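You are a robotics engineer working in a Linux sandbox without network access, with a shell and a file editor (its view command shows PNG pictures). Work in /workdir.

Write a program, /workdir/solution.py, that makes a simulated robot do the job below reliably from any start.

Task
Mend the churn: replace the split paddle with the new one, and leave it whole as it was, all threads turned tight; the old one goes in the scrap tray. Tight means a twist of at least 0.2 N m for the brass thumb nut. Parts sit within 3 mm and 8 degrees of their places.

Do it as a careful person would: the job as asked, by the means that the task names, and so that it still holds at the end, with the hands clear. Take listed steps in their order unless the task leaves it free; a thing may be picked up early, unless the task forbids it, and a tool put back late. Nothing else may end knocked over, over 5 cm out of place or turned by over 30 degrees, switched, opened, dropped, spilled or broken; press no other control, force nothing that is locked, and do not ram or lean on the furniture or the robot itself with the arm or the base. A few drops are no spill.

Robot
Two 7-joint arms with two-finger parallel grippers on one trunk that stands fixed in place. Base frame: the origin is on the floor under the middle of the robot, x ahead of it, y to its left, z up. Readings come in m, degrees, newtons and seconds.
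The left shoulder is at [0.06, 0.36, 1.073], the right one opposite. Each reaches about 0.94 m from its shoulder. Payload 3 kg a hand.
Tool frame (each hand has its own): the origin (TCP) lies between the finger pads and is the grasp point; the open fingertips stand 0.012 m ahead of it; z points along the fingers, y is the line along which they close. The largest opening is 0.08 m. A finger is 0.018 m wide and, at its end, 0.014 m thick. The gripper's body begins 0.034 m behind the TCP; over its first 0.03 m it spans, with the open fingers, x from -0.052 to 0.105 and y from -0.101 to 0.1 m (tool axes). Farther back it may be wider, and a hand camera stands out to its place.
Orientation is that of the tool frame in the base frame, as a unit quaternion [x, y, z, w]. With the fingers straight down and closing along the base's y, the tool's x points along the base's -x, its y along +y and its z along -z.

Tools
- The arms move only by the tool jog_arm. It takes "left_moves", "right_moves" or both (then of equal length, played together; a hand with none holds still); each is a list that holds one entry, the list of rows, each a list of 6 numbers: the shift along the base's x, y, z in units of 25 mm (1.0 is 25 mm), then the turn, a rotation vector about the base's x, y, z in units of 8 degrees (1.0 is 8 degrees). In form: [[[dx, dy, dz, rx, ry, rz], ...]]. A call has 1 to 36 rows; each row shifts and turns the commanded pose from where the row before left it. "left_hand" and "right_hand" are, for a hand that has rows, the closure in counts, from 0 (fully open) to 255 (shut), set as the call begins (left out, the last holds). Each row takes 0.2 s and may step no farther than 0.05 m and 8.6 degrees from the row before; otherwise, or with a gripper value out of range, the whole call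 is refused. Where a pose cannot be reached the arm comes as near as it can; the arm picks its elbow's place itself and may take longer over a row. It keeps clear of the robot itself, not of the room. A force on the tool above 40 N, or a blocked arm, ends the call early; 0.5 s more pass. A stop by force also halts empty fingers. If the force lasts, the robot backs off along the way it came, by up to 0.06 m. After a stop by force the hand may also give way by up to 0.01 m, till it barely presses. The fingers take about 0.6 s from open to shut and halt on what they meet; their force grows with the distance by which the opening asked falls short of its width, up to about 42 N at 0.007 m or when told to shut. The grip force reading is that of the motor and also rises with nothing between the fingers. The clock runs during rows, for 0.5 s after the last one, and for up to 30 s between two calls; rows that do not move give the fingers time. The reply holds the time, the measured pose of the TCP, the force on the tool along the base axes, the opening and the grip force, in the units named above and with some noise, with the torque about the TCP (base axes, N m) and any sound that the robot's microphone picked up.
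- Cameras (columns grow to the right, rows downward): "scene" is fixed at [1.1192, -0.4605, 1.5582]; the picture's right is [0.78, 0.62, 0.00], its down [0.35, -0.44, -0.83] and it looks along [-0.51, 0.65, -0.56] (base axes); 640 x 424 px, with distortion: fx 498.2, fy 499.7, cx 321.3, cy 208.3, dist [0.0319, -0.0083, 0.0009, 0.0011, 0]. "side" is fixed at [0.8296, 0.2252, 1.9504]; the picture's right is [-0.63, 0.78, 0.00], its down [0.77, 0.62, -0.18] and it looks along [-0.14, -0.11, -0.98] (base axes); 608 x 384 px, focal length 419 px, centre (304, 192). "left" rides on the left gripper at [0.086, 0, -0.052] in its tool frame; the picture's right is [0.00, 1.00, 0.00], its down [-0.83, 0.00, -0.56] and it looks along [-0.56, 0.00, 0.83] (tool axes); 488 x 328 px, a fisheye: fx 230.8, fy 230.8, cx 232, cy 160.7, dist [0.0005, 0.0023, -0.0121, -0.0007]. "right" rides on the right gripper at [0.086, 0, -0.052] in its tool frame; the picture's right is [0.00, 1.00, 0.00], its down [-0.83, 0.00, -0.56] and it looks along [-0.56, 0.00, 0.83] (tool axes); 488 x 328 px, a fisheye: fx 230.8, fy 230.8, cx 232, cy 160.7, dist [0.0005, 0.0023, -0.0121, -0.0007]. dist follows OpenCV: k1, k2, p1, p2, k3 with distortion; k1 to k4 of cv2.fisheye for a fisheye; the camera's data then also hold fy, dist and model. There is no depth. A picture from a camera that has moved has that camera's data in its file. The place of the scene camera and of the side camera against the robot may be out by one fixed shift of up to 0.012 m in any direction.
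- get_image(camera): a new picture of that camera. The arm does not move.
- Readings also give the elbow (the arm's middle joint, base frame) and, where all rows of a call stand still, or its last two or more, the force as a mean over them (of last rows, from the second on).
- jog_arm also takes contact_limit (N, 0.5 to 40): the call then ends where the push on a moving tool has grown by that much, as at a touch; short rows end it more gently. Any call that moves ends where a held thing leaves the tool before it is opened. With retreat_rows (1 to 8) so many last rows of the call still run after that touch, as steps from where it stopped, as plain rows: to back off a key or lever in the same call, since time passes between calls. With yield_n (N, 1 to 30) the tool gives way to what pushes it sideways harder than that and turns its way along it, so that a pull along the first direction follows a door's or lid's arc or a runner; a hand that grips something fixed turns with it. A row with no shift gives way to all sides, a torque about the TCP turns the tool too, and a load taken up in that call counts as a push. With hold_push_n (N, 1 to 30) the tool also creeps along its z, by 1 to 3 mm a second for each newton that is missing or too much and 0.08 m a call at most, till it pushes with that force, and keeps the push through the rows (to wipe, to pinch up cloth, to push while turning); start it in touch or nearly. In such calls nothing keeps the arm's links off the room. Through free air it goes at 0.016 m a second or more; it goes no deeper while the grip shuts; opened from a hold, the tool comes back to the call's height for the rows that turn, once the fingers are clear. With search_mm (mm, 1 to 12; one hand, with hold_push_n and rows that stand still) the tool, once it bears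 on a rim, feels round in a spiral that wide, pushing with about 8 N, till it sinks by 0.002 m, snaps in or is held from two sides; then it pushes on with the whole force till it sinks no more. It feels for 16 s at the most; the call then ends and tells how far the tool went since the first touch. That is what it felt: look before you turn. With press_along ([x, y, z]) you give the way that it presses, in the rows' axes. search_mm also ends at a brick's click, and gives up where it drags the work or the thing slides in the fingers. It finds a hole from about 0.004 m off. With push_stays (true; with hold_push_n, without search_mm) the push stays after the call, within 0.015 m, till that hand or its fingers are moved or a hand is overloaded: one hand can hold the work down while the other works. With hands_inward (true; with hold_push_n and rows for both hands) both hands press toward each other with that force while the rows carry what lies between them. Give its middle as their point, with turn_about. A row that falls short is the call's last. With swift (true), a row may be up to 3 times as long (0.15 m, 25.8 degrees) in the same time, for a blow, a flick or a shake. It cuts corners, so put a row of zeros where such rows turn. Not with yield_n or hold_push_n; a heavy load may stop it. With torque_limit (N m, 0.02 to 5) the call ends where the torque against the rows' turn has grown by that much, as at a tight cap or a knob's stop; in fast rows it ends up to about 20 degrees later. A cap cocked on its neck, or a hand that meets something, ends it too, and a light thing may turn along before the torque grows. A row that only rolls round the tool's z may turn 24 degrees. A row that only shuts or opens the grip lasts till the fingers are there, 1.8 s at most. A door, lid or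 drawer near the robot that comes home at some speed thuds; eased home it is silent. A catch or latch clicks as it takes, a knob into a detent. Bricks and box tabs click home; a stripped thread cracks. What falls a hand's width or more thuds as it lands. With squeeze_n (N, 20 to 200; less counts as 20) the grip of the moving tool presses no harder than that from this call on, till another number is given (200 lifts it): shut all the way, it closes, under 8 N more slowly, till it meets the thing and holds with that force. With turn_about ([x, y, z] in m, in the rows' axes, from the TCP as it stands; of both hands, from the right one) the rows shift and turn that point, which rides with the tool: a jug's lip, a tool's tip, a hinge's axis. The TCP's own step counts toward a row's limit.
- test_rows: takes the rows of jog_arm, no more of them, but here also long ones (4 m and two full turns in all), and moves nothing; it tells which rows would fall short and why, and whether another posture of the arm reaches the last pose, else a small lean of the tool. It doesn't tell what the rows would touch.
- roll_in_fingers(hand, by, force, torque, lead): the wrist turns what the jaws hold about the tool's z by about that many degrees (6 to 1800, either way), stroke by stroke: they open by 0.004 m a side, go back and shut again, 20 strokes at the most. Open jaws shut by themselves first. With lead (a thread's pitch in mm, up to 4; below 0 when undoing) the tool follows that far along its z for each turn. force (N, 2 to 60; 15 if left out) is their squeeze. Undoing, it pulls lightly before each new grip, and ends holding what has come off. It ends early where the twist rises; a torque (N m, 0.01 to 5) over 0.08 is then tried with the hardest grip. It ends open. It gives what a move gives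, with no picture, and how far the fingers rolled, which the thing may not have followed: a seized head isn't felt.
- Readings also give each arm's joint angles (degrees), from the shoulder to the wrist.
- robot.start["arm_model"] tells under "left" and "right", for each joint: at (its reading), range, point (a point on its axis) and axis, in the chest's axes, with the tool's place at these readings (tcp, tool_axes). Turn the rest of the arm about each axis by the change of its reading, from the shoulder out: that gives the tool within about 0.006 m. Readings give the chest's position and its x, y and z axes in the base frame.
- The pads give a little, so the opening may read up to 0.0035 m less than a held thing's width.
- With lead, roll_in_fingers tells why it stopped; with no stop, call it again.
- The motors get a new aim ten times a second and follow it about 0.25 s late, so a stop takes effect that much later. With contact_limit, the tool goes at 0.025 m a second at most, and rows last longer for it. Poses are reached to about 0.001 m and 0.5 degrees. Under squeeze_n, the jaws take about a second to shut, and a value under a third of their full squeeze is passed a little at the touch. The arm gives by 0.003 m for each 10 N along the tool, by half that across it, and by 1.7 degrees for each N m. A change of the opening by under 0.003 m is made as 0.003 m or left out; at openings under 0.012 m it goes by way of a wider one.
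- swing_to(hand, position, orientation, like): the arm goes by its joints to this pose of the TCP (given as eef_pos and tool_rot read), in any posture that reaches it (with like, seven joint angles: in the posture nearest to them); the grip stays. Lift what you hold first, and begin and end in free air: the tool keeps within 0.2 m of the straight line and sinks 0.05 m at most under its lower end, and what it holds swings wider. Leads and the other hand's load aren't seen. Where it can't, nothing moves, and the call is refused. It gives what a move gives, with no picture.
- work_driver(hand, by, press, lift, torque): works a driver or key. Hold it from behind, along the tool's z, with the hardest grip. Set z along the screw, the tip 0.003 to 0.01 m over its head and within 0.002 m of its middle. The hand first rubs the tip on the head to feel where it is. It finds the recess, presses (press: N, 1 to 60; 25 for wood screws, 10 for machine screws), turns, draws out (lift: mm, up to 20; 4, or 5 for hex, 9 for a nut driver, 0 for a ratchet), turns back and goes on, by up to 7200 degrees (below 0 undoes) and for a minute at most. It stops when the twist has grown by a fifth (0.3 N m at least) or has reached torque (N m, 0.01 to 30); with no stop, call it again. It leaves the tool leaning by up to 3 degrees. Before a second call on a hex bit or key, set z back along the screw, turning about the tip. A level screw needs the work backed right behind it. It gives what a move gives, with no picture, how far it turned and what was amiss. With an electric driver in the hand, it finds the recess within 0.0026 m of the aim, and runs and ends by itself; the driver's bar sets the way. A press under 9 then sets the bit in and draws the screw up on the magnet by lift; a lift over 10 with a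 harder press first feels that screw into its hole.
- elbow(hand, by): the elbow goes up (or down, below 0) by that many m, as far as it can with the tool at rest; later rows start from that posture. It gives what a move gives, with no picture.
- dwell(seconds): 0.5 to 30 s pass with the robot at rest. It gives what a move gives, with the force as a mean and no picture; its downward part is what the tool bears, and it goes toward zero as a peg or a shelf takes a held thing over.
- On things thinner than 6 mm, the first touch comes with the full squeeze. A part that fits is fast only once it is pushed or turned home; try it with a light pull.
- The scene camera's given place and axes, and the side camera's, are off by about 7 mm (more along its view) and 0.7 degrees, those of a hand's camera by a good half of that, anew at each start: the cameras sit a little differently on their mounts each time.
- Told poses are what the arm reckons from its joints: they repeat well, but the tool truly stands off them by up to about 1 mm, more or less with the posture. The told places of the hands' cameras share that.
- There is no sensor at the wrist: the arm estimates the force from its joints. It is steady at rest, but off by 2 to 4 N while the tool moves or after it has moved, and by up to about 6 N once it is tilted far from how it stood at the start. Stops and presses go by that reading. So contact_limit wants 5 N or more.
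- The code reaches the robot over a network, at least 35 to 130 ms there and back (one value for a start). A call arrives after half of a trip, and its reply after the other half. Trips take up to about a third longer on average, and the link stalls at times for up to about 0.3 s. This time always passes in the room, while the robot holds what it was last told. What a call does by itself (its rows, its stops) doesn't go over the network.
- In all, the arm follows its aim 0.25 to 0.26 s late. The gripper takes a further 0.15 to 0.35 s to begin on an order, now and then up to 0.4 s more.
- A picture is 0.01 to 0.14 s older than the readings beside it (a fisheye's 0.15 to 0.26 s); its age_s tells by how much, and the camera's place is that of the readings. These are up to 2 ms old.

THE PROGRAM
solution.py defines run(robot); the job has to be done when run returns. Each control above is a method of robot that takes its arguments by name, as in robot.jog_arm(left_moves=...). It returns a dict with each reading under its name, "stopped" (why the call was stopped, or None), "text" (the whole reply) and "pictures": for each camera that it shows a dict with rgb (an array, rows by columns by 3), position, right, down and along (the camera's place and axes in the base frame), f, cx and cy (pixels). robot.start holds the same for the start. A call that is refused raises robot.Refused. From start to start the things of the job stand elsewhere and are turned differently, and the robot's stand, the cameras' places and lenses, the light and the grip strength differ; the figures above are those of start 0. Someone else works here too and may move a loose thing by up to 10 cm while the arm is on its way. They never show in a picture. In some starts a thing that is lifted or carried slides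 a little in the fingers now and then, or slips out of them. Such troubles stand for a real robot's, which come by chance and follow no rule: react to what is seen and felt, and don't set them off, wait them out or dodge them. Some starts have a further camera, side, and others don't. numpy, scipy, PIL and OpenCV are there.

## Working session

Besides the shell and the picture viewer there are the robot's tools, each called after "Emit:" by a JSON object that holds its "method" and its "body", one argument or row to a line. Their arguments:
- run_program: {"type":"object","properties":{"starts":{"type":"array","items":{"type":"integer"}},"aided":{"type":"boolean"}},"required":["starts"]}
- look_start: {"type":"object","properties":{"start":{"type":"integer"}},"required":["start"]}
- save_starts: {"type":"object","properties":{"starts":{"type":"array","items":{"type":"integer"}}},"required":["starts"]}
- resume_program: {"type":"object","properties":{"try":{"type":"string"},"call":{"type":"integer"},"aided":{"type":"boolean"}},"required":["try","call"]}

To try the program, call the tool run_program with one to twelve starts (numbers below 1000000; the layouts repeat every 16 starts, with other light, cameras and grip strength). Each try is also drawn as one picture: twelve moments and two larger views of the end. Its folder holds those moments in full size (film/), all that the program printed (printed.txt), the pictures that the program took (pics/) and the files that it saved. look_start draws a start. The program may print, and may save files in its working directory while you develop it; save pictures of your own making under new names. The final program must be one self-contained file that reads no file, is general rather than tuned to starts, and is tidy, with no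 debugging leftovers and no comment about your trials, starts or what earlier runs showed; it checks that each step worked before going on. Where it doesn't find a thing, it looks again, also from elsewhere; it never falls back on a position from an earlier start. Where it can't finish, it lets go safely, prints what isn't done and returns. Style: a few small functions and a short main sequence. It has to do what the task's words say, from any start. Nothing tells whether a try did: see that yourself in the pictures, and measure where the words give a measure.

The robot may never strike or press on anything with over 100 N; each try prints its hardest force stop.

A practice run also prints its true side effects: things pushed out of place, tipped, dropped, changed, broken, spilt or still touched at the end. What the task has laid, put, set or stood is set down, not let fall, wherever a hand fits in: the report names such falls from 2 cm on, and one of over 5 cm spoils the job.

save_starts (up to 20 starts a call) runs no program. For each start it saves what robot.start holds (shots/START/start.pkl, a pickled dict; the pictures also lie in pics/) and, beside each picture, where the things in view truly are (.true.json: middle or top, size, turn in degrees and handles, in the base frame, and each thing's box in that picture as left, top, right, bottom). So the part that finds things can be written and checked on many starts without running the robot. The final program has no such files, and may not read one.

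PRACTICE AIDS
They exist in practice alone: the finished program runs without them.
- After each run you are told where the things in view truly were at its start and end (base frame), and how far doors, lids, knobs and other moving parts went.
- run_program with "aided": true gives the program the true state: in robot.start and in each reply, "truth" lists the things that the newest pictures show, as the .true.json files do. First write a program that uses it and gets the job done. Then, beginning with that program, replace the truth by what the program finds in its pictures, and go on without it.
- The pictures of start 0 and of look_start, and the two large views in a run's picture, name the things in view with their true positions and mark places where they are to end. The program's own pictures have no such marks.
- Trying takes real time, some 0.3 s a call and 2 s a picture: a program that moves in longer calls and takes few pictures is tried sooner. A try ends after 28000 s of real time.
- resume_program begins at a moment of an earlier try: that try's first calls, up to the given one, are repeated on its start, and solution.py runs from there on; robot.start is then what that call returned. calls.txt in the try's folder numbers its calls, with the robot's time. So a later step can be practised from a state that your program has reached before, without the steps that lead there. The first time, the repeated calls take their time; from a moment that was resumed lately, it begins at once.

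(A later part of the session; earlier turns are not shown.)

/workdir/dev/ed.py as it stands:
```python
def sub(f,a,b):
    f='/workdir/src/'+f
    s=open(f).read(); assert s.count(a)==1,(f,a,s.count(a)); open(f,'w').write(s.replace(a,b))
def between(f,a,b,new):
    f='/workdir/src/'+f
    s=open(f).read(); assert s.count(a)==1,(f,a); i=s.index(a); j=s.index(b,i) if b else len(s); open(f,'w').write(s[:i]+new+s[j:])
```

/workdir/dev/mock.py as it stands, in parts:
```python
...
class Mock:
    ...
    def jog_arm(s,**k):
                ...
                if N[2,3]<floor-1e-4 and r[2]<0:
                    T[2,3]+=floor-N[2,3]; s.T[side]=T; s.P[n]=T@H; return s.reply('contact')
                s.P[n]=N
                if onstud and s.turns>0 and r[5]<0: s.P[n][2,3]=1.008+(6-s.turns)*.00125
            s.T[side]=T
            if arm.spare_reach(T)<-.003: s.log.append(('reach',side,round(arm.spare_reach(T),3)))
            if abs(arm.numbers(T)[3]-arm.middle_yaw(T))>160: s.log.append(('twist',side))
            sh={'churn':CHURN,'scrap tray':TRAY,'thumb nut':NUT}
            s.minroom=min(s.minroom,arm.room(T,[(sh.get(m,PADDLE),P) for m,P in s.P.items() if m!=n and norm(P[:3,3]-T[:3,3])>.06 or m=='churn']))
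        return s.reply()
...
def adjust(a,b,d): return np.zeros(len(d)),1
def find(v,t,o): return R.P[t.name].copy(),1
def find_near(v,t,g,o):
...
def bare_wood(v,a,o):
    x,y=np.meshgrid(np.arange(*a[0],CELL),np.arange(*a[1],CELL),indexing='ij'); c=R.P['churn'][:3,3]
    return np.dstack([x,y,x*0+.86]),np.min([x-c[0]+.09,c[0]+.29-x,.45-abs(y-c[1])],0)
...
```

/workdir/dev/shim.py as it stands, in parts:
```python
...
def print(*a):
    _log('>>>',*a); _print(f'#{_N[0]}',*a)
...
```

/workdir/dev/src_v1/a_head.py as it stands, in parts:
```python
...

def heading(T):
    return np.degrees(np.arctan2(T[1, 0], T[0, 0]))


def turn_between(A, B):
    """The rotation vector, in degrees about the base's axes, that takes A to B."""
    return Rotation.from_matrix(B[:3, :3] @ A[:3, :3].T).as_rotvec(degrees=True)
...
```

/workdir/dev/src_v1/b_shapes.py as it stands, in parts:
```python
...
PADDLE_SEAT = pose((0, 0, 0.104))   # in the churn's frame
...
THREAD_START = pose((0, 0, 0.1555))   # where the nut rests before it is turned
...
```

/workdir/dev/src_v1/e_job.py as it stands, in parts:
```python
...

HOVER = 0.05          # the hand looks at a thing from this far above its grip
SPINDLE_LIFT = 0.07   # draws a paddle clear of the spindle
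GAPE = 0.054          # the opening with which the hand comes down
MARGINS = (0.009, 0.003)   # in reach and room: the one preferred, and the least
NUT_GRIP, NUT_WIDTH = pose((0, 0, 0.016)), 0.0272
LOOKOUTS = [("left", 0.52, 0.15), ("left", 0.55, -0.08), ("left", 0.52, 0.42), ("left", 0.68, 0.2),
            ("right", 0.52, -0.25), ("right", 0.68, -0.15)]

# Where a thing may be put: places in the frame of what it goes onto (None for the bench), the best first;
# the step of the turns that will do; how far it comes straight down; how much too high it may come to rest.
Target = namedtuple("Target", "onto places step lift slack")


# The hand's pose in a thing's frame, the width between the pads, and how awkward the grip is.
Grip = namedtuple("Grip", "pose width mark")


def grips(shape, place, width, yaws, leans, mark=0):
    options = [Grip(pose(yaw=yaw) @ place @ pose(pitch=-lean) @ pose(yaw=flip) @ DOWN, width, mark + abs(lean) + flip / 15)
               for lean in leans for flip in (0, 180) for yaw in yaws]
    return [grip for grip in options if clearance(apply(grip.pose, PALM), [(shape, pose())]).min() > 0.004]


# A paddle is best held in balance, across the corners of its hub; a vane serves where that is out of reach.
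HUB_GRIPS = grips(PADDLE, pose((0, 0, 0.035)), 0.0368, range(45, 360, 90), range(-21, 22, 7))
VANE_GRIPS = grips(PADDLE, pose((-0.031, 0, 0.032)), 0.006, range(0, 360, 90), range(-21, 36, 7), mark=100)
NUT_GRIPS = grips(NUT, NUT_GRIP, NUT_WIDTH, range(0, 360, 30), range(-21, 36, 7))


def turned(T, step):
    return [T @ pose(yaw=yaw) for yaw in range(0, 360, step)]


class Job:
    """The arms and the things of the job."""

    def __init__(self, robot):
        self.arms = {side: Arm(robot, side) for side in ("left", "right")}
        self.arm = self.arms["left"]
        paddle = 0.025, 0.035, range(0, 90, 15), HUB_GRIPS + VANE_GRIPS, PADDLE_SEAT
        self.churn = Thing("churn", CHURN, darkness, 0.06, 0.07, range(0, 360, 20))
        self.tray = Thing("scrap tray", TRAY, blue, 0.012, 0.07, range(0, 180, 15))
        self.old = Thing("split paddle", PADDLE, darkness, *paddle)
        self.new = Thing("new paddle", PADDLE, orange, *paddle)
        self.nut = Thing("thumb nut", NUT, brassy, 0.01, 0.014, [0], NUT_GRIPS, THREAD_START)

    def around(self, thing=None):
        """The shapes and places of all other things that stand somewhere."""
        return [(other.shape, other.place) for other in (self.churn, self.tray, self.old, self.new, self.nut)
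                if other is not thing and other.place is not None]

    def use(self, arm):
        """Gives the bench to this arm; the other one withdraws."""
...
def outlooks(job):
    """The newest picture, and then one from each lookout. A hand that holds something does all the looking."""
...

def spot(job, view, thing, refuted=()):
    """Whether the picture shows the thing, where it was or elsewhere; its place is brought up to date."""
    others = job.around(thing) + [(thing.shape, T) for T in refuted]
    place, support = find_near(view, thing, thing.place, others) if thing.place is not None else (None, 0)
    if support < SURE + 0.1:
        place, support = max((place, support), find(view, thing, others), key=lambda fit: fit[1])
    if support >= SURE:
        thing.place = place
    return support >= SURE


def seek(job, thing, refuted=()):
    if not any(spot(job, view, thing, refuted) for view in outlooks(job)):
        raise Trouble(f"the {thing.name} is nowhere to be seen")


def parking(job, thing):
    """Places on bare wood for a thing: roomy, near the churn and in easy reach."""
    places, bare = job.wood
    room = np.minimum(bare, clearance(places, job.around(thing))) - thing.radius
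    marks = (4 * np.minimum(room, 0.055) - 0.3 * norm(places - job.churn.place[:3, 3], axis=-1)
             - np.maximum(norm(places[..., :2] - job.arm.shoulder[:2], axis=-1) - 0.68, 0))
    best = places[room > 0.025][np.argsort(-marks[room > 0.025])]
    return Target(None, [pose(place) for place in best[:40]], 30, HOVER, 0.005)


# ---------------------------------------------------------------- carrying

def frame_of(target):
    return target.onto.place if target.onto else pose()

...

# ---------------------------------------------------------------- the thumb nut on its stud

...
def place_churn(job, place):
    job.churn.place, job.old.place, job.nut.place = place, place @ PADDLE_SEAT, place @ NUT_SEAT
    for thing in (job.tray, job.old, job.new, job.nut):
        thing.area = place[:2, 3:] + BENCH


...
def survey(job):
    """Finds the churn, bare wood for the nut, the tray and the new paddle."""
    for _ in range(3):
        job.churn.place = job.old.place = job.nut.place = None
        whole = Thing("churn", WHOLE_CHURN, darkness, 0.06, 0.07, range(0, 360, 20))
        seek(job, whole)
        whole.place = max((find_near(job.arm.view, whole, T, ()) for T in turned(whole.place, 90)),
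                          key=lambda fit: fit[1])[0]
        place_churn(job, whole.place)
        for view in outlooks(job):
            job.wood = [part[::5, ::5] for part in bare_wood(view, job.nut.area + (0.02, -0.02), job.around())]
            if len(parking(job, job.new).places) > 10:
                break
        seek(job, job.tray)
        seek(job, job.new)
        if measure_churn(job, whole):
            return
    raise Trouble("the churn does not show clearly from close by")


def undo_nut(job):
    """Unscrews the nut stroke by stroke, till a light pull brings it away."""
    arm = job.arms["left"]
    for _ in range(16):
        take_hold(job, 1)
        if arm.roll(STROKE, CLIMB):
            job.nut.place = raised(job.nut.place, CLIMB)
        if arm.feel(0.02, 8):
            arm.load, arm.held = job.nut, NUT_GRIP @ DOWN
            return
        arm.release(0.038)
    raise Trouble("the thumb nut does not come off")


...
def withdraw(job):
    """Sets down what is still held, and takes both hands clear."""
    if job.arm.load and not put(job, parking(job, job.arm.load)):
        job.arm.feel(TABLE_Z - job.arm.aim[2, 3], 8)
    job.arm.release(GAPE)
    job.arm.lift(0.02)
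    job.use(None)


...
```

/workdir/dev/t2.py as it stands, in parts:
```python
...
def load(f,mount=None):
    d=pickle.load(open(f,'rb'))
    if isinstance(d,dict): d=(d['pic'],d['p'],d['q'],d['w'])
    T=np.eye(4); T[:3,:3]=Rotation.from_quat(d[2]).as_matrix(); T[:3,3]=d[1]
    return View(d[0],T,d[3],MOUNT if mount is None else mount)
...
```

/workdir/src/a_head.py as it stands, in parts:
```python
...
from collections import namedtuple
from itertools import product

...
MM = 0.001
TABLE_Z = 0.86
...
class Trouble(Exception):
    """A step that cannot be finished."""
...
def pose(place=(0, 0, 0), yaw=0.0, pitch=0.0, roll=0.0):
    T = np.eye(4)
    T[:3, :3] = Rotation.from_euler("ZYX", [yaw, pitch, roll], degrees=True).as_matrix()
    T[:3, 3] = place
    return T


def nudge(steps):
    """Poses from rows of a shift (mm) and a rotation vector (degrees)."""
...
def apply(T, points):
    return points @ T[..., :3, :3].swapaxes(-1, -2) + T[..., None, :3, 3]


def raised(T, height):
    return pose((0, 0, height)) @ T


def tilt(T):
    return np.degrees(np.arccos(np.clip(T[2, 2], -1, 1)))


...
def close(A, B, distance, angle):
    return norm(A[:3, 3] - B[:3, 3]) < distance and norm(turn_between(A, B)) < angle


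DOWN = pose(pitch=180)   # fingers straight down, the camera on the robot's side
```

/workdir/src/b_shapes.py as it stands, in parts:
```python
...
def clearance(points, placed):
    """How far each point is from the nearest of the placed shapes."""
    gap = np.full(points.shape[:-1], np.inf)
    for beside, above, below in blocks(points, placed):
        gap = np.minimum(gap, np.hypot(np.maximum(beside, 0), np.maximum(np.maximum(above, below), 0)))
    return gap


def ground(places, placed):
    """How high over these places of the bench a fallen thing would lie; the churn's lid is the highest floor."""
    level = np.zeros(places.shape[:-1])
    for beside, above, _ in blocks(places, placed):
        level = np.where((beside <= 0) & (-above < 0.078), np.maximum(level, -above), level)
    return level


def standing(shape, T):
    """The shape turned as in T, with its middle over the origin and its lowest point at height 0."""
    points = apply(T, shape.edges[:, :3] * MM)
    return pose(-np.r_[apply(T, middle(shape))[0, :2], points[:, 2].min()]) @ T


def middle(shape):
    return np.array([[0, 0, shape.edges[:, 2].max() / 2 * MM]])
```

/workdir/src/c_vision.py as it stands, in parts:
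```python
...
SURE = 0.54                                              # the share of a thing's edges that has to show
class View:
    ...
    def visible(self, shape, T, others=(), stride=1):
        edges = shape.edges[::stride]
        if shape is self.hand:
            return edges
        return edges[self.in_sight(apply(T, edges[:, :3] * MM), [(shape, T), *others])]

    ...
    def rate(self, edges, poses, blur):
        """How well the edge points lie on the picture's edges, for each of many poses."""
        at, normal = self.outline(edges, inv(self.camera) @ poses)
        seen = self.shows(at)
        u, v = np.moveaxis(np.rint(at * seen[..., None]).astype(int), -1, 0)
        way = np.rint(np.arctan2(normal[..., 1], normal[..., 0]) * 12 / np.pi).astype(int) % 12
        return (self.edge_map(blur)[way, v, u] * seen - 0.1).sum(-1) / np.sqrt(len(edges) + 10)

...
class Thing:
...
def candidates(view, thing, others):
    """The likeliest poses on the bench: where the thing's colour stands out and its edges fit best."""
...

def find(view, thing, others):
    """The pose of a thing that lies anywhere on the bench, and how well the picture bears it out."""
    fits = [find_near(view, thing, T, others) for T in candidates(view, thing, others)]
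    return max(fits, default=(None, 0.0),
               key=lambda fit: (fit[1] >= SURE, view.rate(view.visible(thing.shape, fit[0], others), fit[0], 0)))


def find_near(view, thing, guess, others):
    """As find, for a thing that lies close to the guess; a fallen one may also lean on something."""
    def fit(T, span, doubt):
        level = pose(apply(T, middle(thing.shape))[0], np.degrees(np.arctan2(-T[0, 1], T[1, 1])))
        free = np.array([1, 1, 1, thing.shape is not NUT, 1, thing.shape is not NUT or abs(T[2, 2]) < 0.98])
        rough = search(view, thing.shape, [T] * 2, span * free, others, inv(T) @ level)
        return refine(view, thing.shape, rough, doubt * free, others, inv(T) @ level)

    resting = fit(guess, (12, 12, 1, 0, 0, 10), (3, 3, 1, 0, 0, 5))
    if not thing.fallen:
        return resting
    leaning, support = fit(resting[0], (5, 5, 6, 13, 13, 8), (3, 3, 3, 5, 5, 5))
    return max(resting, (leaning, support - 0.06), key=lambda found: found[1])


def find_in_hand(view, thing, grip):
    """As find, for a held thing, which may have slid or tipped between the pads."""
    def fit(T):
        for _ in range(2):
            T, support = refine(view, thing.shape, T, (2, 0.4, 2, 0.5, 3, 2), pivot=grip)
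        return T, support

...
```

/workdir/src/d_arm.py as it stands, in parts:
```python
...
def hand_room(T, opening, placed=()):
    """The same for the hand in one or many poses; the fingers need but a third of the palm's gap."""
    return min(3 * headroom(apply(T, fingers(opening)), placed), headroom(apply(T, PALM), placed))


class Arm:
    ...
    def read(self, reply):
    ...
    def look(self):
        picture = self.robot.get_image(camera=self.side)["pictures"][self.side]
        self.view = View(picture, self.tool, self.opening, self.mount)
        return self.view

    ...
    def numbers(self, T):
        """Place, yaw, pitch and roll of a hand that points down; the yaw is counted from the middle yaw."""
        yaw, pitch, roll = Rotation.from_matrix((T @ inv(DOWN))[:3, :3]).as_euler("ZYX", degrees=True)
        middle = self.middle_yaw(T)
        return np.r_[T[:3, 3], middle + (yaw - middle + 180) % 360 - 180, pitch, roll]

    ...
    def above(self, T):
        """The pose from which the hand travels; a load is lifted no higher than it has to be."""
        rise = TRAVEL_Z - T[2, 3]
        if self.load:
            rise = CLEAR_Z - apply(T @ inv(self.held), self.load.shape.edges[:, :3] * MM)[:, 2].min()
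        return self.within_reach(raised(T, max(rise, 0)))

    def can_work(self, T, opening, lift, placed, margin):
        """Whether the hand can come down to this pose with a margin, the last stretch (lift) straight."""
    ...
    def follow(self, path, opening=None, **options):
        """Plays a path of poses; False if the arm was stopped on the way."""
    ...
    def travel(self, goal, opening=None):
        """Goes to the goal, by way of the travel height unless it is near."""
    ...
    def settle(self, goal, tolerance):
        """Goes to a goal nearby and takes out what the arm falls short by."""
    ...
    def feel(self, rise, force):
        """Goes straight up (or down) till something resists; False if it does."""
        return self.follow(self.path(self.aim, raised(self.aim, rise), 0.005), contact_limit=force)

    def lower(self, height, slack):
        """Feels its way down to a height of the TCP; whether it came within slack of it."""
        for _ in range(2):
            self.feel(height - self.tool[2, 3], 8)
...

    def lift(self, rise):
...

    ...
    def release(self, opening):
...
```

```bash
cd /workdir && python3 - <<'E'
exec(open('/workdir/dev/ed.py').read())
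sub('a_head.py','from itertools import product','from itertools import product, tee')
sub('d_arm.py','apply(T @ inv(self.held), ','apply(T @ inv(self.held.pose), ')
f='c_vision.py'
between(f,'def find(view, thing, others):','def find_near','''def find(view, thing, others):
    """The pose of a thing, where it was or anywhere else on the bench, and how well the picture bears it out."""
    def merit(fit):
        return fit[1] >= SURE, view.rate(view.visible(thing.shape, fit[0], others), fit[0], 0) * (1 + 0.05 * (fit is known))

    known = find_near(view, thing, thing.place, others) if thing.place is not None else None
    if known and known[1] > SURE + 0.1 and not thing.fallen:
        return known
    fits = [find_near(view, thing, T, others) for T in candidates(view, thing, others)]
    return max(fits + [known] * bool(known), default=(None, 0.0), key=merit)


''')
f='e_job.py'
between(f,'HOVER = 0.05','def turned(','''HOVER = 0.05          # the hand looks at a thing from this far above its grip
SPINDLE_LIFT = 0.07   # draws a paddle clear of the spindle
GAPE = 0.054          # the opening with which the hand comes down
MARGINS = (0.009, 0.003)   # in reach and room: the one preferred, and the least
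NUT_GRIP, NUT_WIDTH = pose((0, 0, 0.016)), 0.0272
LOOKOUTS = [("left", 0.52, 0.15), ("left", 0.55, -0.08), ("left", 0.52, 0.42), ("left", 0.68, 0.2),
            ("right", 0.52, -0.25), ("right", 0.68, -0.15)]

# Where a thing may be put: places in the frame of what it goes onto (None for the bench), the best first; the step
# of the turns that will do; how far it comes straight down; how much too high it may come to rest; and its tilt.
Target = namedtuple("Target", "onto places step lift slack tilt", defaults=[0])

# The hand's pose in a thing's frame, the width between the pads, and how awkward the grip is.
Grip = namedtuple("Grip", "pose width mark")


def grips(holds, width, yaws, mark=0):
    """The grips at these poses of the pads, turned about the thing's axis and with the camera on either side."""
    return [Grip(pose(yaw=yaw) @ hold @ pose(yaw=flip) @ DOWN, width, mark + flip / 15)
            for hold in holds for flip in (0, 180) for yaw in yaws]


def nut_hold(lean):
    """The pads on the knurl, with the fingertips just off the bench whichever way up the nut lies."""
    return pose((-0.005 * np.sin(np.radians(lean)), 0, np.interp(lean, (0, 20, 90, 100), (16, 17.5, 17, 1.5)) * MM),
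                pitch=-lean)


# A paddle is best held in balance, across the corners of its hub; else by a vane, or across the tips of two.
PADDLE_GRIPS = (grips([pose((0, 0, 0.035), pitch=-lean) for lean in range(0, 22, 7)], 0.0368, range(45, 360, 90))
                + grips([pose((-0.031, 0, 0.032), pitch=-lean) for lean in range(-21, 92, 7)], 0.006, range(0, 360, 90), 100)
                + grips([pose((-0.027, 0, 0.03), pitch=-lean) for lean in range(0, 131, 10)], 0.065, range(45, 360, 90), 120))
# The nut is held across its knurl; else by its two faces.
NUT_GRIPS = (grips([nut_hold(lean) for lean in range(0, 171, 10)], NUT_WIDTH, range(0, 360, 30))
             + grips([pose((-0.005, 0, 0.009), pitch=-90) @ pose(yaw=90)], 0.018, range(0, 360, 15), 50))
PADDLE_TUMBLES = [pose(yaw=yaw, pitch=tip) @ pose(yaw=spin) for tip, spins in [(22, (0, 45)), (45, (0, 45)), (68, (0, 45))]
                  for spin in spins for yaw in range(0, 360, 20)] + [
                      pose(yaw=yaw, pitch=90) @ pose(yaw=45) for yaw in range(90, 270, 15)]
NUT_TUMBLES = [pose(pitch=180)] + [pose(yaw=yaw, pitch=tip) for tip in (25, 59, 90, 155) for yaw in range(0, 360, 20)]


def gape(grip):
    return max(GAPE, grip.width + 0.015)


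''')
sub(f,'''        paddle = 0.025, 0.035, range(0, 90, 15), HUB_GRIPS + VANE_GRIPS, PADDLE_SEAT''','''        paddle = 0.025, 0.035, range(0, 90, 15), PADDLE_TUMBLES, PADDLE_GRIPS, PADDLE_SEAT''')
sub(f,'''[0], NUT_GRIPS, THREAD_START)''','''[0], NUT_TUMBLES, NUT_GRIPS, THREAD_START)''')
between(f,'def spot(job','def parking(','''def spot(job, view, thing, refuted=()):
    """Whether the picture shows the thing; its place is brought up to date."""
    place, support = find(view, thing, job.around(thing) + [(thing.shape, T) for T in refuted])
    if support >= SURE:
        thing.place = place
    return support >= SURE


def seek(job, thing, refuted=()):
    """Looks for a thing from everywhere; the second time round it may also have fallen over."""
    for _ in range(2):
        if any(spot(job, view, thing, refuted) for view in outlooks(job)):
            return
        thing.fallen = True
    raise Trouble(f"the {thing.name} is nowhere to be seen")


''')
between(f,'# ---------------------------------------------------------------- carrying','# ---------------------------------------------------------------- the thumb nut on','''def stopovers(job, thing):
    """Where to set a thing down for a better grip: upright, nearly so, or at least on its side."""
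    return [parking(job, thing)._replace(tilt=angle) for angle in (0, 10, 20, 90, 100, 180)]


# ---------------------------------------------------------------- carrying

def frame_of(target):
    return target.onto.place if target.onto else pose()


def goal_for(job, arm, thing, grip, target, margins):
    """The best goal that the hand can serve with this grip, in the target's frame, or None."""
    def effort(goal):
        """Little turning of the hand, and a tilted thing's top toward the arm."""
        T = frame @ goal
        return abs(arm.numbers(T @ grip.pose)[3] - arm.numbers(arm.aim)[3]) + 300 * T[:2, 2] @ (T[:2, 3] - arm.shoulder[:2])

    frame, others = frame_of(target), job.around(thing)
    axis = np.cross((0, 0, 1), grip.pose[:3, 2])
    stance = standing(thing.shape, nudge(np.r_[0, 0, 0, target.tilt * axis / (norm(axis) + 1e-9)]))
    for margin in margins:
        if hand_room(frame @ target.places[0] @ stance @ grip.pose, gape(grip)) > margin:
            for place in target.places:
                for goal in sorted([T @ stance for T in turned(place, target.step)], key=effort):
                    if arm.can_work(frame @ goal @ grip.pose, gape(grip), target.lift, others, margin):
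                        return goal
    return None


def plan(job, thing, target, failed):
    """The arm, grip and opening to take a thing with: suited to the target if that can be, else to a stopover."""
    def awkwardness(option):
        arm, grip, narrow, margin = option
        hold = thing.place @ grip.pose
        return (grip.mark - tilt(hold) + abs(heading(hold @ DOWN)) / 15 + 10 * (arm.side == "right") + 15 * narrow
                + 25 * (margin < MARGINS[0]) + 200 * sum(np.abs(hold - T).max() < 0.3 for T in failed))

    ranked = sorted(product(job.arms.values(), thing.grips, (False, True), MARGINS), key=awkwardness)
    ranked = ((arm, grip, grip.width + 0.009 if narrow else gape(grip), margin) for arm, grip, narrow, margin in ranked)
    usable = ((arm, grip, opening, margin) for arm, grip, opening, margin in ranked
              if arm.can_work(thing.place @ grip.pose, opening, draw_for(thing), job.around(), margin))
    targets = [target, *stopovers(job, thing)]
    for aim, options in zip(targets, tee(usable, len(targets))):
        for arm, grip, opening, margin in options:
            if goal_for(job, arm, thing, grip, aim, [margin]) is not None:
                return arm, grip, opening
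    raise Trouble(f"neither hand gets at the {thing.name}")


def draw_for(thing):
    """How far a thing is lifted straight up."""
    return SPINDLE_LIFT if thing.place[2, 3] > TABLE_Z + 0.06 else HOVER


def pick(job, thing, target):
    """Takes a thing up; it is looked at once more from just above, since it may have been moved."""
    refuted, failed = [], []
    for _ in range(9):
        arm, grip, opening = plan(job, thing, target, failed)
        job.use(arm).travel(raised(thing.place @ grip.pose, HOVER), opening)
        if not spot(job, arm.look(), thing):
            if draw_for(thing) == HOVER:
                refuted, thing.place = [*refuted, thing.place], None
            seek(job, thing, refuted)
        hold = thing.place @ grip.pose
        top = raised(hold, HOVER)
        if not (close(arm.tool, top, 0.012, 8) and arm.can_work(hold, opening, draw_for(thing), job.around(), 0)):
            continue
        arm.settle(top, 1.2 * MM)
        if arm.lower(hold[2, 3], 0.003) and arm.grip(grip.width):
            arm.load, arm.held = thing, grip
            if arm.feel(draw_for(thing), 15):
                return
        failed.append(hold)
        arm.release(opening)
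        arm.lift(top[2, 3] - arm.aim[2, 3])
    raise Trouble(f"the {thing.name} cannot be picked up")


def sight(job, target):
    """Looks how the held thing sits in the fingers, and gives the target's frame as the same picture shows it."""
    arm = job.arm
    carried, support = find_in_hand(arm.look(), arm.load, arm.held.pose)
    if support >= SURE:
        arm.held = arm.held._replace(pose=inv(carried) @ arm.tool)
    arm.load.place = arm.tool @ inv(arm.held.pose)
    if target.onto is job.churn:
        place, support = find_near(arm.view, job.churn, job.churn.place, job.around(job.churn))
        return place if support >= SURE else job.churn.place
    if target.onto:
        seek(job, target.onto)
    return frame_of(target)


def lower_onto(job, target, height):
    """Lowers the held thing till it rests; on the spindle it feels round for the hole if it has to."""
    arm = job.arm
    if arm.lower(height - 0.003, 0.003 + target.slack):
        return True
    if target.onto is job.churn:
        arm.follow([arm.aim] * 2, hold_push_n=7, search_mm=4, press_along=[0, 0, -1])
    return arm.tool[2, 3] < height + target.slack


def put(job, target):
    """Sets the held thing down and lets go; False if the hand cannot serve the target as it holds the thing."""
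    arm, thing = job.arm, job.arm.load
    for _ in range(7):
        goal = goal_for(job, arm, thing, arm.held, target, MARGINS)
        if goal is None:
            return False
        arm.travel(raised(frame_of(target) @ goal @ arm.held.pose, target.lift))
        goal = sight(job, target) @ goal
        hand = goal @ arm.held.pose
        top = raised(hand, target.lift)
        if not (close(arm.tool, top, 0.012, 8) and arm.can_work(hand, gape(arm.held), target.lift, job.around(thing), 0)):
            continue
        arm.settle(top, target.slack / 4)
        if lower_onto(job, target, hand[2, 3]):
            thing.place = goal
            arm.release(gape(arm.held))
            arm.lift(HOVER)
            return True
        arm.feel(top[2, 3] - arm.aim[2, 3], 20)
        if not target.onto:
            target = target._replace(places=[T for T in target.places if not close(T, goal, 0.08, 360)])
    return False


def set_aside(job):
    if not any(put(job, stopover) for stopover in stopovers(job, job.arm.load)):
        raise Trouble(f"the {job.arm.load.name} cannot be set down")


def carry(job, thing, target):
    """Brings a thing to the target and sees that it is there; takes it up again if it is not."""
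    for _ in range(8):
        try:
            if not job.arm.load:
                pick(job, thing, target)
            arrived = put(job, target)
            if not arrived:
                set_aside(job)
        except Slipped as slip:
            print(f"{slip}; looking for it")
            job.arm.release(0.08)
            arrived, thing.place = False, job.churn.place @ thing.seat
        meant, thing.fallen = thing.place, not arrived
        job.arm.look()
        seek(job, thing)
        if arrived and close(thing.place, meant, 0.003 if target.onto is job.churn else 0.015, 360):
            return
    raise Trouble(f"the {thing.name} does not stay in its place")


''')
sub(f,"job.nut, NUT_GRIP @ DOWN\n","job.nut, Grip(NUT_GRIP @ DOWN, NUT_WIDTH, 0)\n")
sub(f,'''    if job.arm.load and not put(job, parking(job, job.arm.load)):
        job.arm.feel(TABLE_Z - job.arm.aim[2, 3], 8)
''','''    if job.arm.load:
        set_aside(job)
''')
sub('a_head.py','def tilt(T):','''def heading(T):
    """The yaw of a pose, read from its y axis so that a pitch leaves it as it is."""
    return np.degrees(np.arctan2(-T[0, 1], T[1, 1]))


def tilt(T):''')
sub('c_vision.py','np.degrees(np.arctan2(-T[0, 1], T[1, 1]))','heading(T)')
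E
sed -i 's/s.minroom=min(s.minroom,arm.room(T,/s.minroom=min(s.minroom,hand_room(T,s.w[side],/; s/def find(v,t,o): return R.P\[t.name\].copy(),1/def find(v,t,o): return find_near(v,t,t.place,o)[0] if t.place is not None else R.P[t.name].copy(),1/' dev/mock.py; python3 dev/mock.py 16
```

```text
The thumb nut is home and stands a twist of 0.40 N m.
The churn is mended.
0 churn [0.73 0.05] rel [ 0.04  -0.152] ('right', 7, 0.0368) t 283 calls 126 pics 14 room 0.009 cpu 1.7 []
The thumb nut is home and stands a twist of 0.40 N m.
The churn is mended.
1 churn [0.73 0.15] rel [ 0.025 -0.125] ('left', 7, 0.0368) t 274 calls 124 pics 14 room 0.011 cpu 1.7 []
The thumb nut is home and stands a twist of 0.40 N m.
The churn is mended.
2 churn [0.68 0.05] rel [ 0.053 -0.166] ('right', 0, 0.0368) t 282 calls 126 pics 14 room 0.009 cpu 1.9 []
The thumb nut is home and stands a twist of 0.40 N m.
The churn is mended.
3 churn [0.68 0.15] rel [ 0.133 -0.099] ('left', 7, 0.0368) t 280 calls 125 pics 14 room 0.012 cpu 1.9 []
The thumb nut is home and stands a twist of 0.40 N m.
The churn is mended.
4 churn [0.68 0.05] rel [ 0.122 -0.23 ] ('right', 0, 0.0368) t 284 calls 126 pics 14 room 0.012 cpu 1.7 []
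The thumb nut is home and stands a twist of 0.40 N m.
The churn is mended.
5 churn [0.68 0.05] rel [-0.01  -0.131] ('right', 0, 0.0368) t 281 calls 126 pics 14 room 0.009 cpu 1.6 []
The thumb nut is home and stands a twist of 0.40 N m.
The churn is mended.
6 churn [0.68 0.15] rel [ 0.067 -0.277] ('left', 21, 0.0368) t 274 calls 124 pics 14 room 0.012 cpu 1.8 []
The thumb nut is home and stands a twist of 0.40 N m.
The churn is mended.
7 churn [0.68 0.1 ] rel [ 0.082 -0.195] ('left', 14, 0.0368) t 271 calls 124 pics 14 room 0.009 cpu 1.8 []
The thumb nut is home and stands a twist of 0.40 N m.
The churn is mended.
8 churn [0.63 0.2 ] rel [ 0.145 -0.065] ('left', 0, 0.0368) t 280 calls 125 pics 14 room 0.012 cpu 1.7 []
The thumb nut is home and stands a twist of 0.40 N m.
The churn is mended.
9 churn [0.68 0.05] rel [ 0.171 -0.08 ] ('right', 21, 0.0368) t 284 calls 126 pics 14 room 0.012 cpu 1.7 []
The thumb nut is home and stands a twist of 0.40 N m.
The churn is mended.
10 churn [0.68 0.1 ] rel [ 0.031 -0.248] ('right', 7, 0.0368) t 287 calls 126 pics 14 room 0.011 cpu 1.9 []
The thumb nut is home and stands a twist of 0.40 N m.
The churn is mended.
11 churn [0.68 0.1 ] rel [ 0.141 -0.194] ('right', 7, 0.0368) t 286 calls 126 pics 14 room 0.012 cpu 1.8 []
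The thumb nut is home and stands a twist of 0.40 N m.
The churn is mended.
12 churn [0.63 0.2 ] rel [ 0.02  -0.113] ('right', 21, 0.0368) t 287 calls 126 pics 14 room 0.012 cpu 1.9 []
The thumb nut is home and stands a twist of 0.40 N m.
The churn is mended.
13 churn [0.68 0.05] rel [ 0.075 -0.136] ('right', 0, 0.0368) t 285 calls 126 pics 14 room 0.012 cpu 1.8 []
The thumb nut is home and stands a twist of 0.40 N m.
The churn is mended.
14 churn [0.68 0.05] rel [-0.023 -0.268] ('right', 0, 0.0368) t 286 calls 126 pics 14 room 0.009 cpu 1.8 []
The thumb nut is home and stands a twist of 0.40 N m.
The churn is mended.
15 churn [0.68 0.05] rel [ 0.055 -0.297] ('right', 0, 0.0368) t 281 calls 126 pics 14 room 0.009 cpu 1.8 []
```

```bash
cd /workdir && cat > dev/p4.py <<'E'
import sys
exec(open('dev/mock.py').read().split('_plan=plan')[0])
rng=np.random.default_rng(int(sys.argv[3]) if len(sys.argv)>3 else 0)
what=sys.argv[1]; res=[]
for it in range(int(sys.argv[2])):
    R=Mock(it%16); job=Job(R); place_churn(job,R.P['churn']); job.tray.place=R.P['scrap tray']; job.new.place=R.P['new paddle']
    job.wood=[p[::5,::5] for p in bare_wood(None,job.nut.area+(.02,-.02),None)]
    th=job.nut if what=='nut' else job.new
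    if what!='nut': job.old.place=job.tray.place@pose((0,0,.004)); job.nut.place=parking(job,job.nut).places[0]
    while 1:
        t=rng.choice([0,59,90,180],p=[.3,.1,.3,.3]) if what=='nut' else rng.choice([0,90])
        S=standing(th.shape,pose(yaw=rng.uniform(0,360) if what=='nut' else rng.uniform(90,270),pitch=t)@pose(yaw=0 if what=='nut' else 45))
        rel=np.r_[rng.normal(0,.1,2),0]
        if not(-.09<rel[0]<.29): continue
        p=R.P['churn'][:3,3]+rel; lv=ground(p[None],job.around(th))[0]
        T=pose(p+(0,0,lv+1e-4))@S
        if clearance(apply(T,th.shape.edges[:,:3]*MM),job.around(th)).min()>0 and (lv<.005 or abs(lv-.075)<.001 and what=='nut'): break
    th.place=T; chain=[]; t0=time.time()
    target=parking(job,th) if what=='nut' else Target(job.churn,[PADDLE_SEAT],90,SPINDLE_LIFT,.0025)
    try:
        for k in range(4):
            arm,grip,op=plan(job,th,target,[]); job.arm=arm; arm.aim=th.place@grip.pose; a=180-tilt(arm.aim)
            for j,aim in enumerate([target,*stopovers(job,th)]):
                g=goal_for(job,arm,th,grip,aim,MARGINS)
                if g is not None: break
            chain.append(f'{arm.side[0]} w{grip.width*1e3:.0f} o{op*1e3:.0f} {a:.0f}>{180-tilt(g@grip.pose):.0f} t{aim.tilt}')
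            if j==0: break
            rest={0:0,10:0,20:0,90:90,100:90,180:180}[aim.tilt]
            hd=np.degrees(np.arctan2(g[1,2],g[0,2]))
            th.place=pose((*apply(g,middle(th.shape))[0,:2],.86))@standing(th.shape,pose(yaw=hd,pitch=rest)@pose(yaw=0 if what=='nut' else 45))
        ok=j==0
    except Trouble as e: ok=False; chain.append(str(e))
    res.append(ok); print('OK  ' if ok else 'FAIL','cx',R.P['churn'][0,3],'tilt',t,'rel',(rel[:2]*1e3).round(),'lv',round(lv*1e3),chain,'%.1fs'%(time.time()-t0))
print(np.mean(res))
E
timeout 550 python3 dev/p4.py nut 48
```

```text
FAIL cx 0.73 tilt 180 rel [130.  95.] lv 0 ['neither hand gets at the thumb nut'] 0.4s
OK   cx 0.73 tilt 0 rel [-67.  35.] lv 0 ['l w27 o36 50>50 t0'] 1.1s
OK   cx 0.68 tilt 90 rel [-74. -92.] lv 0 ['l w18 o54 15>0 t90', 'l w27 o54 20>50 t20', 'l w27 o54 0>0 t0'] 1.8s
FAIL cx 0.68 tilt 90 rel [ 78. 149.] lv 4 ['l w18 o27 0>0 t90', 'l w18 o54 0>0 t90', 'l w18 o54 0>0 t90', 'l w18 o54 0>0 t90'] 2.8s
OK   cx 0.68 tilt 90 rel [135.  78.] lv 0 ['l w18 o54 0>0 t90', 'l w27 o54 30>50 t10', 'l w27 o54 0>0 t0'] 1.5s
FAIL cx 0.68 tilt 0 rel [  36. -121.] lv 0 ['neither hand gets at the thumb nut'] 1.3s
FAIL cx 0.68 tilt 90 rel [174. -50.] lv 0 ['neither hand gets at the thumb nut'] 0.2s
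OK   cx 0.68 tilt 0 rel [158. 132.] lv 0 ['l w27 o54 0>0 t0'] 0.1s
FAIL cx 0.63 tilt 90 rel [ 182. -132.] lv 0 ['l w27 o54 10>10 t90', 'l w27 o54 0>0 t90', 'l w27 o54 0>0 t90', 'l w27 o54 0>0 t90'] 3.7s
OK   cx 0.68 tilt 90 rel [ -38. -109.] lv 0 ['r w27 o54 30>50 t10', 'l w27 o54 0>0 t0'] 0.9s
FAIL cx 0.68 tilt 180 rel [ 58. 129.] lv 0 ['l w27 o54 30>50 t100', 'l w27 o54 30>30 t90', 'l w27 o54 0>0 t90', 'l w27 o54 0>0 t90'] 2.7s
FAIL cx 0.68 tilt 180 rel [-29. 157.] lv 0 ['l w27 o54 30>50 t100', 'l w27 o54 0>0 t90', 'l w27 o54 0>0 t90', 'l w27 o54 0>0 t90'] 3.4s
FAIL cx 0.63 tilt 180 rel [ 25. 103.] lv 0 ['l w27 o54 30>50 t100', 'l w27 o54 30>30 t90', 'l w27 o54 0>0 t90', 'l w27 o54 0>0 t90'] 2.8s
OK   cx 0.68 tilt 180 rel [ -16. -107.] lv 0 ['l w27 o54 30>50 t100', 'l w27 o54 20>50 t20', 'l w27 o54 0>0 t0'] 2.1s
FAIL cx 0.68 tilt 90 rel [-71.  62.] lv 0 ['l w27 o54 30>30 t90', 'l w27 o54 0>0 t90', 'l w27 o54 0>0 t90', 'l w27 o54 0>0 t90'] 2.7s
FAIL cx 0.68 tilt 180 rel [ 69. -76.] lv 0 ['r w27 o54 30>50 t100', 'r w27 o54 0>0 t90', 'r w27 o54 0>0 t90', 'r w27 o54 0>0 t90'] 3.3s
FAIL cx 0.73 tilt 180 rel [ 84. 116.] lv 0 ['l w27 o54 10>10 t180', 'l w27 o54 30>50 t100', 'l w27 o54 10>10 t90', 'l w27 o54 20>50 t20'] 3.9s
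FAIL cx 0.73 tilt 59 rel [-29.   8.] lv 75 ['neither hand gets at the thumb nut'] 1.7s
OK   cx 0.68 tilt 180 rel [  -1. -149.] lv 0 ['l w27 o54 30>50 t100', 'l w27 o54 10>10 t90', 'l w27 o54 20>50 t20', 'l w27 o54 0>0 t0'] 3.4s
OK   cx 0.68 tilt 180 rel [   9. -149.] lv 0 ['l w27 o54 30>50 t100', 'r w27 o54 0>0 t90', 'l w27 o54 30>50 t10', 'l w27 o54 0>0 t0'] 4.2s
FAIL cx 0.68 tilt 180 rel [107.   5.] lv 0 ['neither hand gets at the thumb nut'] 0.6s
OK   cx 0.68 tilt 180 rel [-48. 139.] lv 0 ['l w27 o54 30>50 t100', 'l w27 o54 10>10 t90', 'l w27 o54 20>50 t20', 'l w27 o54 0>0 t0'] 3.9s
FAIL cx 0.68 tilt 90 rel [-28. 164.] lv 0 ['l w27 o54 50>50 t90', 'l w27 o54 0>0 t90', 'l w27 o54 0>0 t90', 'l w27 o54 0>0 t90'] 3.1s
FAIL cx 0.68 tilt 0 rel [280. -48.] lv 0 ['neither hand gets at the thumb nut'] 0.4s
FAIL cx 0.63 tilt 59 rel [-79.  58.] lv 0 ['l w27 o54 31>0 t90', 'l w27 o54 0>0 t90', 'l w27 o54 0>0 t90', 'l w27 o54 0>0 t90'] 4.0s
OK   cx 0.68 tilt 0 rel [  -8. -202.] lv 0 ['l w27 o54 10>10 t0'] 0.1s
OK   cx 0.68 tilt 0 rel [-50. 136.] lv 0 ['l w27 o54 0>0 t0'] 0.1s
FAIL cx 0.68 tilt 90 rel [ -47. -100.] lv 0 ['l w18 o54 30>0 t90', 'l w18 o54 0>0 t90', 'l w18 o54 0>0 t90', 'l w18 o54 0>0 t90'] 2.5s
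FAIL cx 0.63 tilt 90 rel [120. 159.] lv 0 ['neither hand gets at the thumb nut'] 0.4s
FAIL cx 0.68 tilt 90 rel [130. -35.] lv 0 ['neither hand gets at the thumb nut'] 0.3s
FAIL cx 0.68 tilt 180 rel [176.  20.] lv 0 ['neither hand gets at the thumb nut'] 0.4s
FAIL cx 0.68 tilt 59 rel [ -32. -122.] lv 0 ['neither hand gets at the thumb nut'] 0.4s
FAIL cx 0.73 tilt 90 rel [107. -92.] lv 0 ['neither hand gets at the thumb nut'] 0.3s
OK   cx 0.73 tilt 180 rel [-67.  16.] lv 0 ['l w27 o54 50>30 t100', 'l w27 o54 30>50 t10', 'l w27 o54 0>0 t0'] 2.2s
OK   cx 0.68 tilt 0 rel [-70. -45.] lv 0 ['l w27 o54 30>30 t0'] 0.9s
OK   cx 0.68 tilt 180 rel [ -78. -134.] lv 0 ['l w27 o54 30>50 t100', 'r w27 o54 0>0 t90', 'l w27 o54 30>50 t10', 'l w27 o54 0>0 t0'] 4.9s
OK   cx 0.68 tilt 0 rel [-64.  73.] lv 0 ['l w27 o54 20>20 t0'] 0.7s
FAIL cx 0.68 tilt 90 rel [64. 75.] lv 0 ['neither hand gets at the thumb nut'] 0.4s
FAIL cx 0.68 tilt 180 rel [120.  64.] lv 0 ['l w27 o54 20>20 t180', 'l w27 o54 30>50 t100', 'r w27 o54 0>0 t90', 'l w27 o54 30>50 t10'] 4.8s
FAIL cx 0.68 tilt 180 rel [103.  18.] lv 0 ['neither hand gets at the thumb nut'] 0.7s
OK   cx 0.63 tilt 180 rel [  29. -151.] lv 0 ['l w27 o54 30>50 t100', 'r w27 o54 0>0 t90', 'l w27 o54 30>50 t10', 'l w27 o54 0>0 t0'] 4.6s
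OK   cx 0.68 tilt 90 rel [ 119. -170.] lv 0 ['r w27 o54 30>50 t10', 'l w27 o54 0>0 t0'] 0.7s
OK   cx 0.68 tilt 90 rel [146.  28.] lv 0 ['l w27 o54 0>0 t90', 'l w27 o54 30>50 t10', 'l w27 o54 0>0 t0'] 1.1s
FAIL cx 0.68 tilt 180 rel [147.  -5.] lv 0 ['neither hand gets at the thumb nut'] 0.5s
OK   cx 0.63 tilt 0 rel [84. 99.] lv 0 ['l w27 o54 20>20 t0'] 0.4s
FAIL cx 0.68 tilt 180 rel [ 95. -38.] lv 0 ['neither hand gets at the thumb nut'] 0.7s
FAIL cx 0.68 tilt 180 rel [ 23. 116.] lv 0 ['neither hand gets at the thumb nut'] 0.9s
OK   cx 0.68 tilt 180 rel [-87.  12.] lv 0 ['l w27 o54 30>50 t100', 'l w27 o54 0>0 t90', 'l w27 o54 20>50 t20', 'l w27 o54 0>0 t0'] 3.0s
0.4166666666666667
```

```bash
cd /workdir && python3 - <<'E'
exec(open('/workdir/dev/ed.py').read())
f='e_job.py'
between(f,'def parking(job','def stopovers(','''def parking(job, thing):
    """Places on bare wood for a thing: first those that are roomy, near the churn and in easy reach."""
    places, bare = job.wood
    room = np.minimum(bare, clearance(places, job.around(thing))) - thing.radius
    marks = (4 * np.minimum(room, 0.055) - 0.3 * norm(places - job.churn.place[:3, 3], axis=-1)
             - np.maximum(norm(places[..., :2] - job.arm.shoulder[:2], axis=-1) - 0.68, 0))
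    best = []
    for place in places[room > 0.025][np.argsort(-marks[room > 0.025])]:
        if all(norm(place - other) > 0.035 for other in best):
            best.append(place)
    return Target(None, [pose(place) for place in best], 30, HOVER, 0.005)


''')
between(f,'def goal_for(job','def plan(','''def can_be_righted(job, thing, T):
    """Whether a thing that is laid down so stands, or leaves room for a hand to lean in from where its top points."""
    x, y, _ = T[:3, 2] - (0.1, 0, 0)
    hand = pose((*T[:2, 3], TABLE_Z + 0.02), np.degrees(np.arctan2(-y, -x)), -30) @ DOWN
    return tilt(T) < 45 or any(arm.can_work(hand, 0.08, HOVER, job.around(thing), MARGINS[0]) for arm in job.arms.values())


def goal_for(job, arm, thing, grip, target, margins):
    """The goal, in the target's frame, that the hand can serve with this grip and the least turning, or None."""
    frame, others, yaw = frame_of(target), job.around(thing), arm.numbers(arm.aim)[3]
    axis = np.cross((0, 0, 1), grip.pose[:3, 2])
    stance = standing(thing.shape, nudge(np.r_[0, 0, 0, target.tilt * axis / (norm(axis) + 1e-9)]))
    for margin, place in product(margins, target.places):
        if hand_room(frame @ place @ stance @ grip.pose, gape(grip)) > margin:
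            for goal in sorted([T @ stance for T in turned(place, target.step)],
                               key=lambda T: abs(arm.numbers(frame @ T @ grip.pose)[3] - yaw)):
                if (arm.can_work(frame @ goal @ grip.pose, gape(grip), target.lift, others, margin)
                        and can_be_righted(job, thing, frame @ goal)):
                    return goal
    return None


''')
sub(f,"if len(parking(job, job.new).places) > 10:","if len(parking(job, job.new).places) > 5:")
E
python3 - <<'E'
exec(open('/workdir/dev/lib.py').read())
h=pose((0,0,0),0,-30)@DOWN; print(h[:3,:3], apply(h,np.array([[.086,0,-.052],[0,0,-.2]])))
E
timeout 550 python3 dev/p4.py nut 48
```

```text
[[-0.866  0.     0.5  ]
 [ 0.     1.     0.   ]
 [-0.5    0.    -0.866]] [[-0.1005  0.      0.002 ]
 [-0.1     0.      0.1732]]
FAIL cx 0.73 tilt 180 rel [130.  95.] lv 0 ['neither hand gets at the thumb nut'] 0.6s
OK   cx 0.73 tilt 0 rel [-67.  35.] lv 0 ['l w27 o36 50>50 t0'] 1.7s
OK   cx 0.68 tilt 90 rel [-74. -92.] lv 0 ['l w18 o54 15>0 t90', 'l w27 o54 30>50 t10', 'l w27 o54 0>0 t0'] 5.8s
OK   cx 0.68 tilt 90 rel [ 78. 149.] lv 4 ['l w18 o27 0>0 t90', 'r w27 o54 50>30 t10', 'l w27 o54 0>0 t0'] 5.9s
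OK   cx 0.68 tilt 90 rel [135.  78.] lv 0 ['l w18 o54 0>0 t90', 'l w27 o54 30>50 t10', 'l w27 o54 0>0 t0'] 4.2s
FAIL cx 0.68 tilt 0 rel [  36. -121.] lv 0 ['neither hand gets at the thumb nut'] 1.5s
FAIL cx 0.68 tilt 90 rel [174. -50.] lv 0 ['neither hand gets at the thumb nut'] 0.5s
OK   cx 0.68 tilt 0 rel [158. 132.] lv 0 ['l w27 o54 0>0 t0'] 0.5s
OK   cx 0.63 tilt 90 rel [ 182. -132.] lv 0 ['l w27 o54 10>10 t90', 'l w27 o54 30>50 t10', 'l w27 o54 0>0 t0'] 8.2s
OK   cx 0.68 tilt 90 rel [ -38. -109.] lv 0 ['r w27 o54 30>50 t10', 'l w27 o54 0>0 t0'] 2.4s
OK   cx 0.68 tilt 180 rel [ 58. 129.] lv 0 ['l w27 o54 30>50 t100', 'l w27 o54 30>50 t10', 'l w27 o54 0>0 t0'] 5.4s
OK   cx 0.68 tilt 180 rel [-29. 157.] lv 0 ['l w27 o54 30>50 t100', 'r w27 o54 30>50 t10', 'l w27 o54 0>0 t0'] 11.3s
OK   cx 0.63 tilt 180 rel [ 25. 103.] lv 0 ['l w27 o54 30>50 t100', 'l w27 o54 30>50 t10', 'l w27 o54 0>0 t0'] 9.3s
OK   cx 0.68 tilt 180 rel [ -16. -107.] lv 0 ['l w27 o54 30>50 t100', 'l w27 o54 20>50 t20', 'l w27 o54 0>0 t0'] 7.3s
OK   cx 0.68 tilt 90 rel [-71.  62.] lv 0 ['l w27 o54 30>30 t90', 'l w27 o54 50>30 t10', 'l w27 o54 0>0 t0'] 7.0s
OK   cx 0.68 tilt 180 rel [ 69. -76.] lv 0 ['r w27 o54 30>50 t100', 'r w27 o54 50>30 t10', 'l w27 o54 0>0 t0'] 8.7s
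OK   cx 0.73 tilt 180 rel [ 84. 116.] lv 0 ['l w27 o54 10>10 t180', 'l w27 o54 30>50 t100', 'l w27 o54 20>50 t20', 'l w27 o54 0>0 t0'] 16.3s
FAIL cx 0.73 tilt 59 rel [-29.   8.] lv 75 ['neither hand gets at the thumb nut'] 2.0s
OK   cx 0.68 tilt 180 rel [  -1. -149.] lv 0 ['l w27 o54 30>50 t100', 'l w27 o54 0>0 t90', 'l w27 o54 30>50 t10', 'l w27 o54 0>0 t0'] 11.7s
OK   cx 0.68 tilt 180 rel [   9. -149.] lv 0 ['l w27 o54 30>50 t100', 'r w27 o54 30>50 t10', 'l w27 o54 0>0 t0'] 11.9s
FAIL cx 0.68 tilt 180 rel [107.   5.] lv 0 ['neither hand gets at the thumb nut'] 0.9s
OK   cx 0.68 tilt 180 rel [-48. 139.] lv 0 ['l w27 o54 30>50 t100', 'l w27 o54 30>50 t10', 'l w27 o54 0>0 t0'] 12.2s
OK   cx 0.68 tilt 90 rel [-28. 164.] lv 0 ['l w27 o54 50>50 t90', 'r w27 o54 30>50 t10', 'l w27 o54 0>0 t0'] 6.4s
FAIL cx 0.68 tilt 0 rel [280. -48.] lv 0 ['neither hand gets at the thumb nut'] 0.6s
OK   cx 0.63 tilt 59 rel [-79.  58.] lv 0 ['l w27 o54 31>0 t90', 'l w27 o54 30>50 t10', 'l w27 o54 0>0 t0'] 6.0s
OK   cx 0.68 tilt 0 rel [  -8. -202.] lv 0 ['l w27 o54 10>10 t0'] 0.5s
OK   cx 0.68 tilt 0 rel [-50. 136.] lv 0 ['l w27 o54 0>0 t0'] 0.5s
OK   cx 0.68 tilt 90 rel [ -47. -100.] lv 0 ['l w18 o54 30>0 t90', 'l w27 o54 30>50 t10', 'l w27 o54 0>0 t0'] 6.4s
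FAIL cx 0.63 tilt 90 rel [120. 159.] lv 0 ['neither hand gets at the thumb nut'] 0.5s
FAIL cx 0.68 tilt 90 rel [130. -35.] lv 0 ['neither hand gets at the thumb nut'] 0.5s
FAIL cx 0.68 tilt 180 rel [176.  20.] lv 0 ['neither hand gets at the thumb nut'] 0.6s
FAIL cx 0.68 tilt 59 rel [ -32. -122.] lv 0 ['neither hand gets at the thumb nut'] 0.6s
FAIL cx 0.73 tilt 90 rel [107. -92.] lv 0 ['neither hand gets at the thumb nut'] 0.4s
OK   cx 0.73 tilt 180 rel [-67.  16.] lv 0 ['l w27 o54 50>30 t100', 'l w27 o54 30>50 t10', 'l w27 o54 0>0 t0'] 5.4s
OK   cx 0.68 tilt 0 rel [-70. -45.] lv 0 ['l w27 o54 30>30 t0'] 1.2s
OK   cx 0.68 tilt 180 rel [ -78. -134.] lv 0 ['l w27 o54 30>50 t100', 'r w27 o54 30>50 t10', 'l w27 o54 0>0 t0'] 15.5s
OK   cx 0.68 tilt 0 rel [-64.  73.] lv 0 ['l w27 o54 20>20 t0'] 1.0s
FAIL cx 0.68 tilt 90 rel [64. 75.] lv 0 ['neither hand gets at the thumb nut'] 0.6s
OK   cx 0.68 tilt 180 rel [120.  64.] lv 0 ['l w27 o54 20>20 t180', 'l w27 o54 30>50 t100', 'r w27 o54 30>50 t10', 'l w27 o54 0>0 t0'] 19.1s
FAIL cx 0.68 tilt 180 rel [103.  18.] lv 0 ['neither hand gets at the thumb nut'] 0.9s
OK   cx 0.63 tilt 180 rel [  29. -151.] lv 0 ['l w27 o54 30>50 t100', 'r w27 o54 0>0 t90', 'l w27 o54 30>50 t10', 'l w27 o54 0>0 t0'] 21.2s
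OK   cx 0.68 tilt 90 rel [ 119. -170.] lv 0 ['r w27 o54 30>50 t10', 'l w27 o54 0>0 t0'] 2.3s
OK   cx 0.68 tilt 90 rel [146.  28.] lv 0 ['l w27 o54 0>0 t90', 'l w27 o54 30>50 t10', 'l w27 o54 0>0 t0'] 3.4s
FAIL cx 0.68 tilt 180 rel [147.  -5.] lv 0 ['neither hand gets at the thumb nut'] 0.8s
OK   cx 0.63 tilt 0 rel [84. 99.] lv 0 ['l w27 o54 20>20 t0'] 0.9s
FAIL cx 0.68 tilt 180 rel [ 95. -38.] lv 0 ['neither hand gets at the thumb nut'] 1.0s
FAIL cx 0.68 tilt 180 rel [ 23. 116.] lv 0 ['neither hand gets at the thumb nut'] 1.1s
OK   cx 0.68 tilt 180 rel [-87.  12.] lv 0 ['l w27 o54 30>50 t100', 'l w27 o54 30>50 t10', 'l w27 o54 0>0 t0'] 8.7s
0.6666666666666666
```

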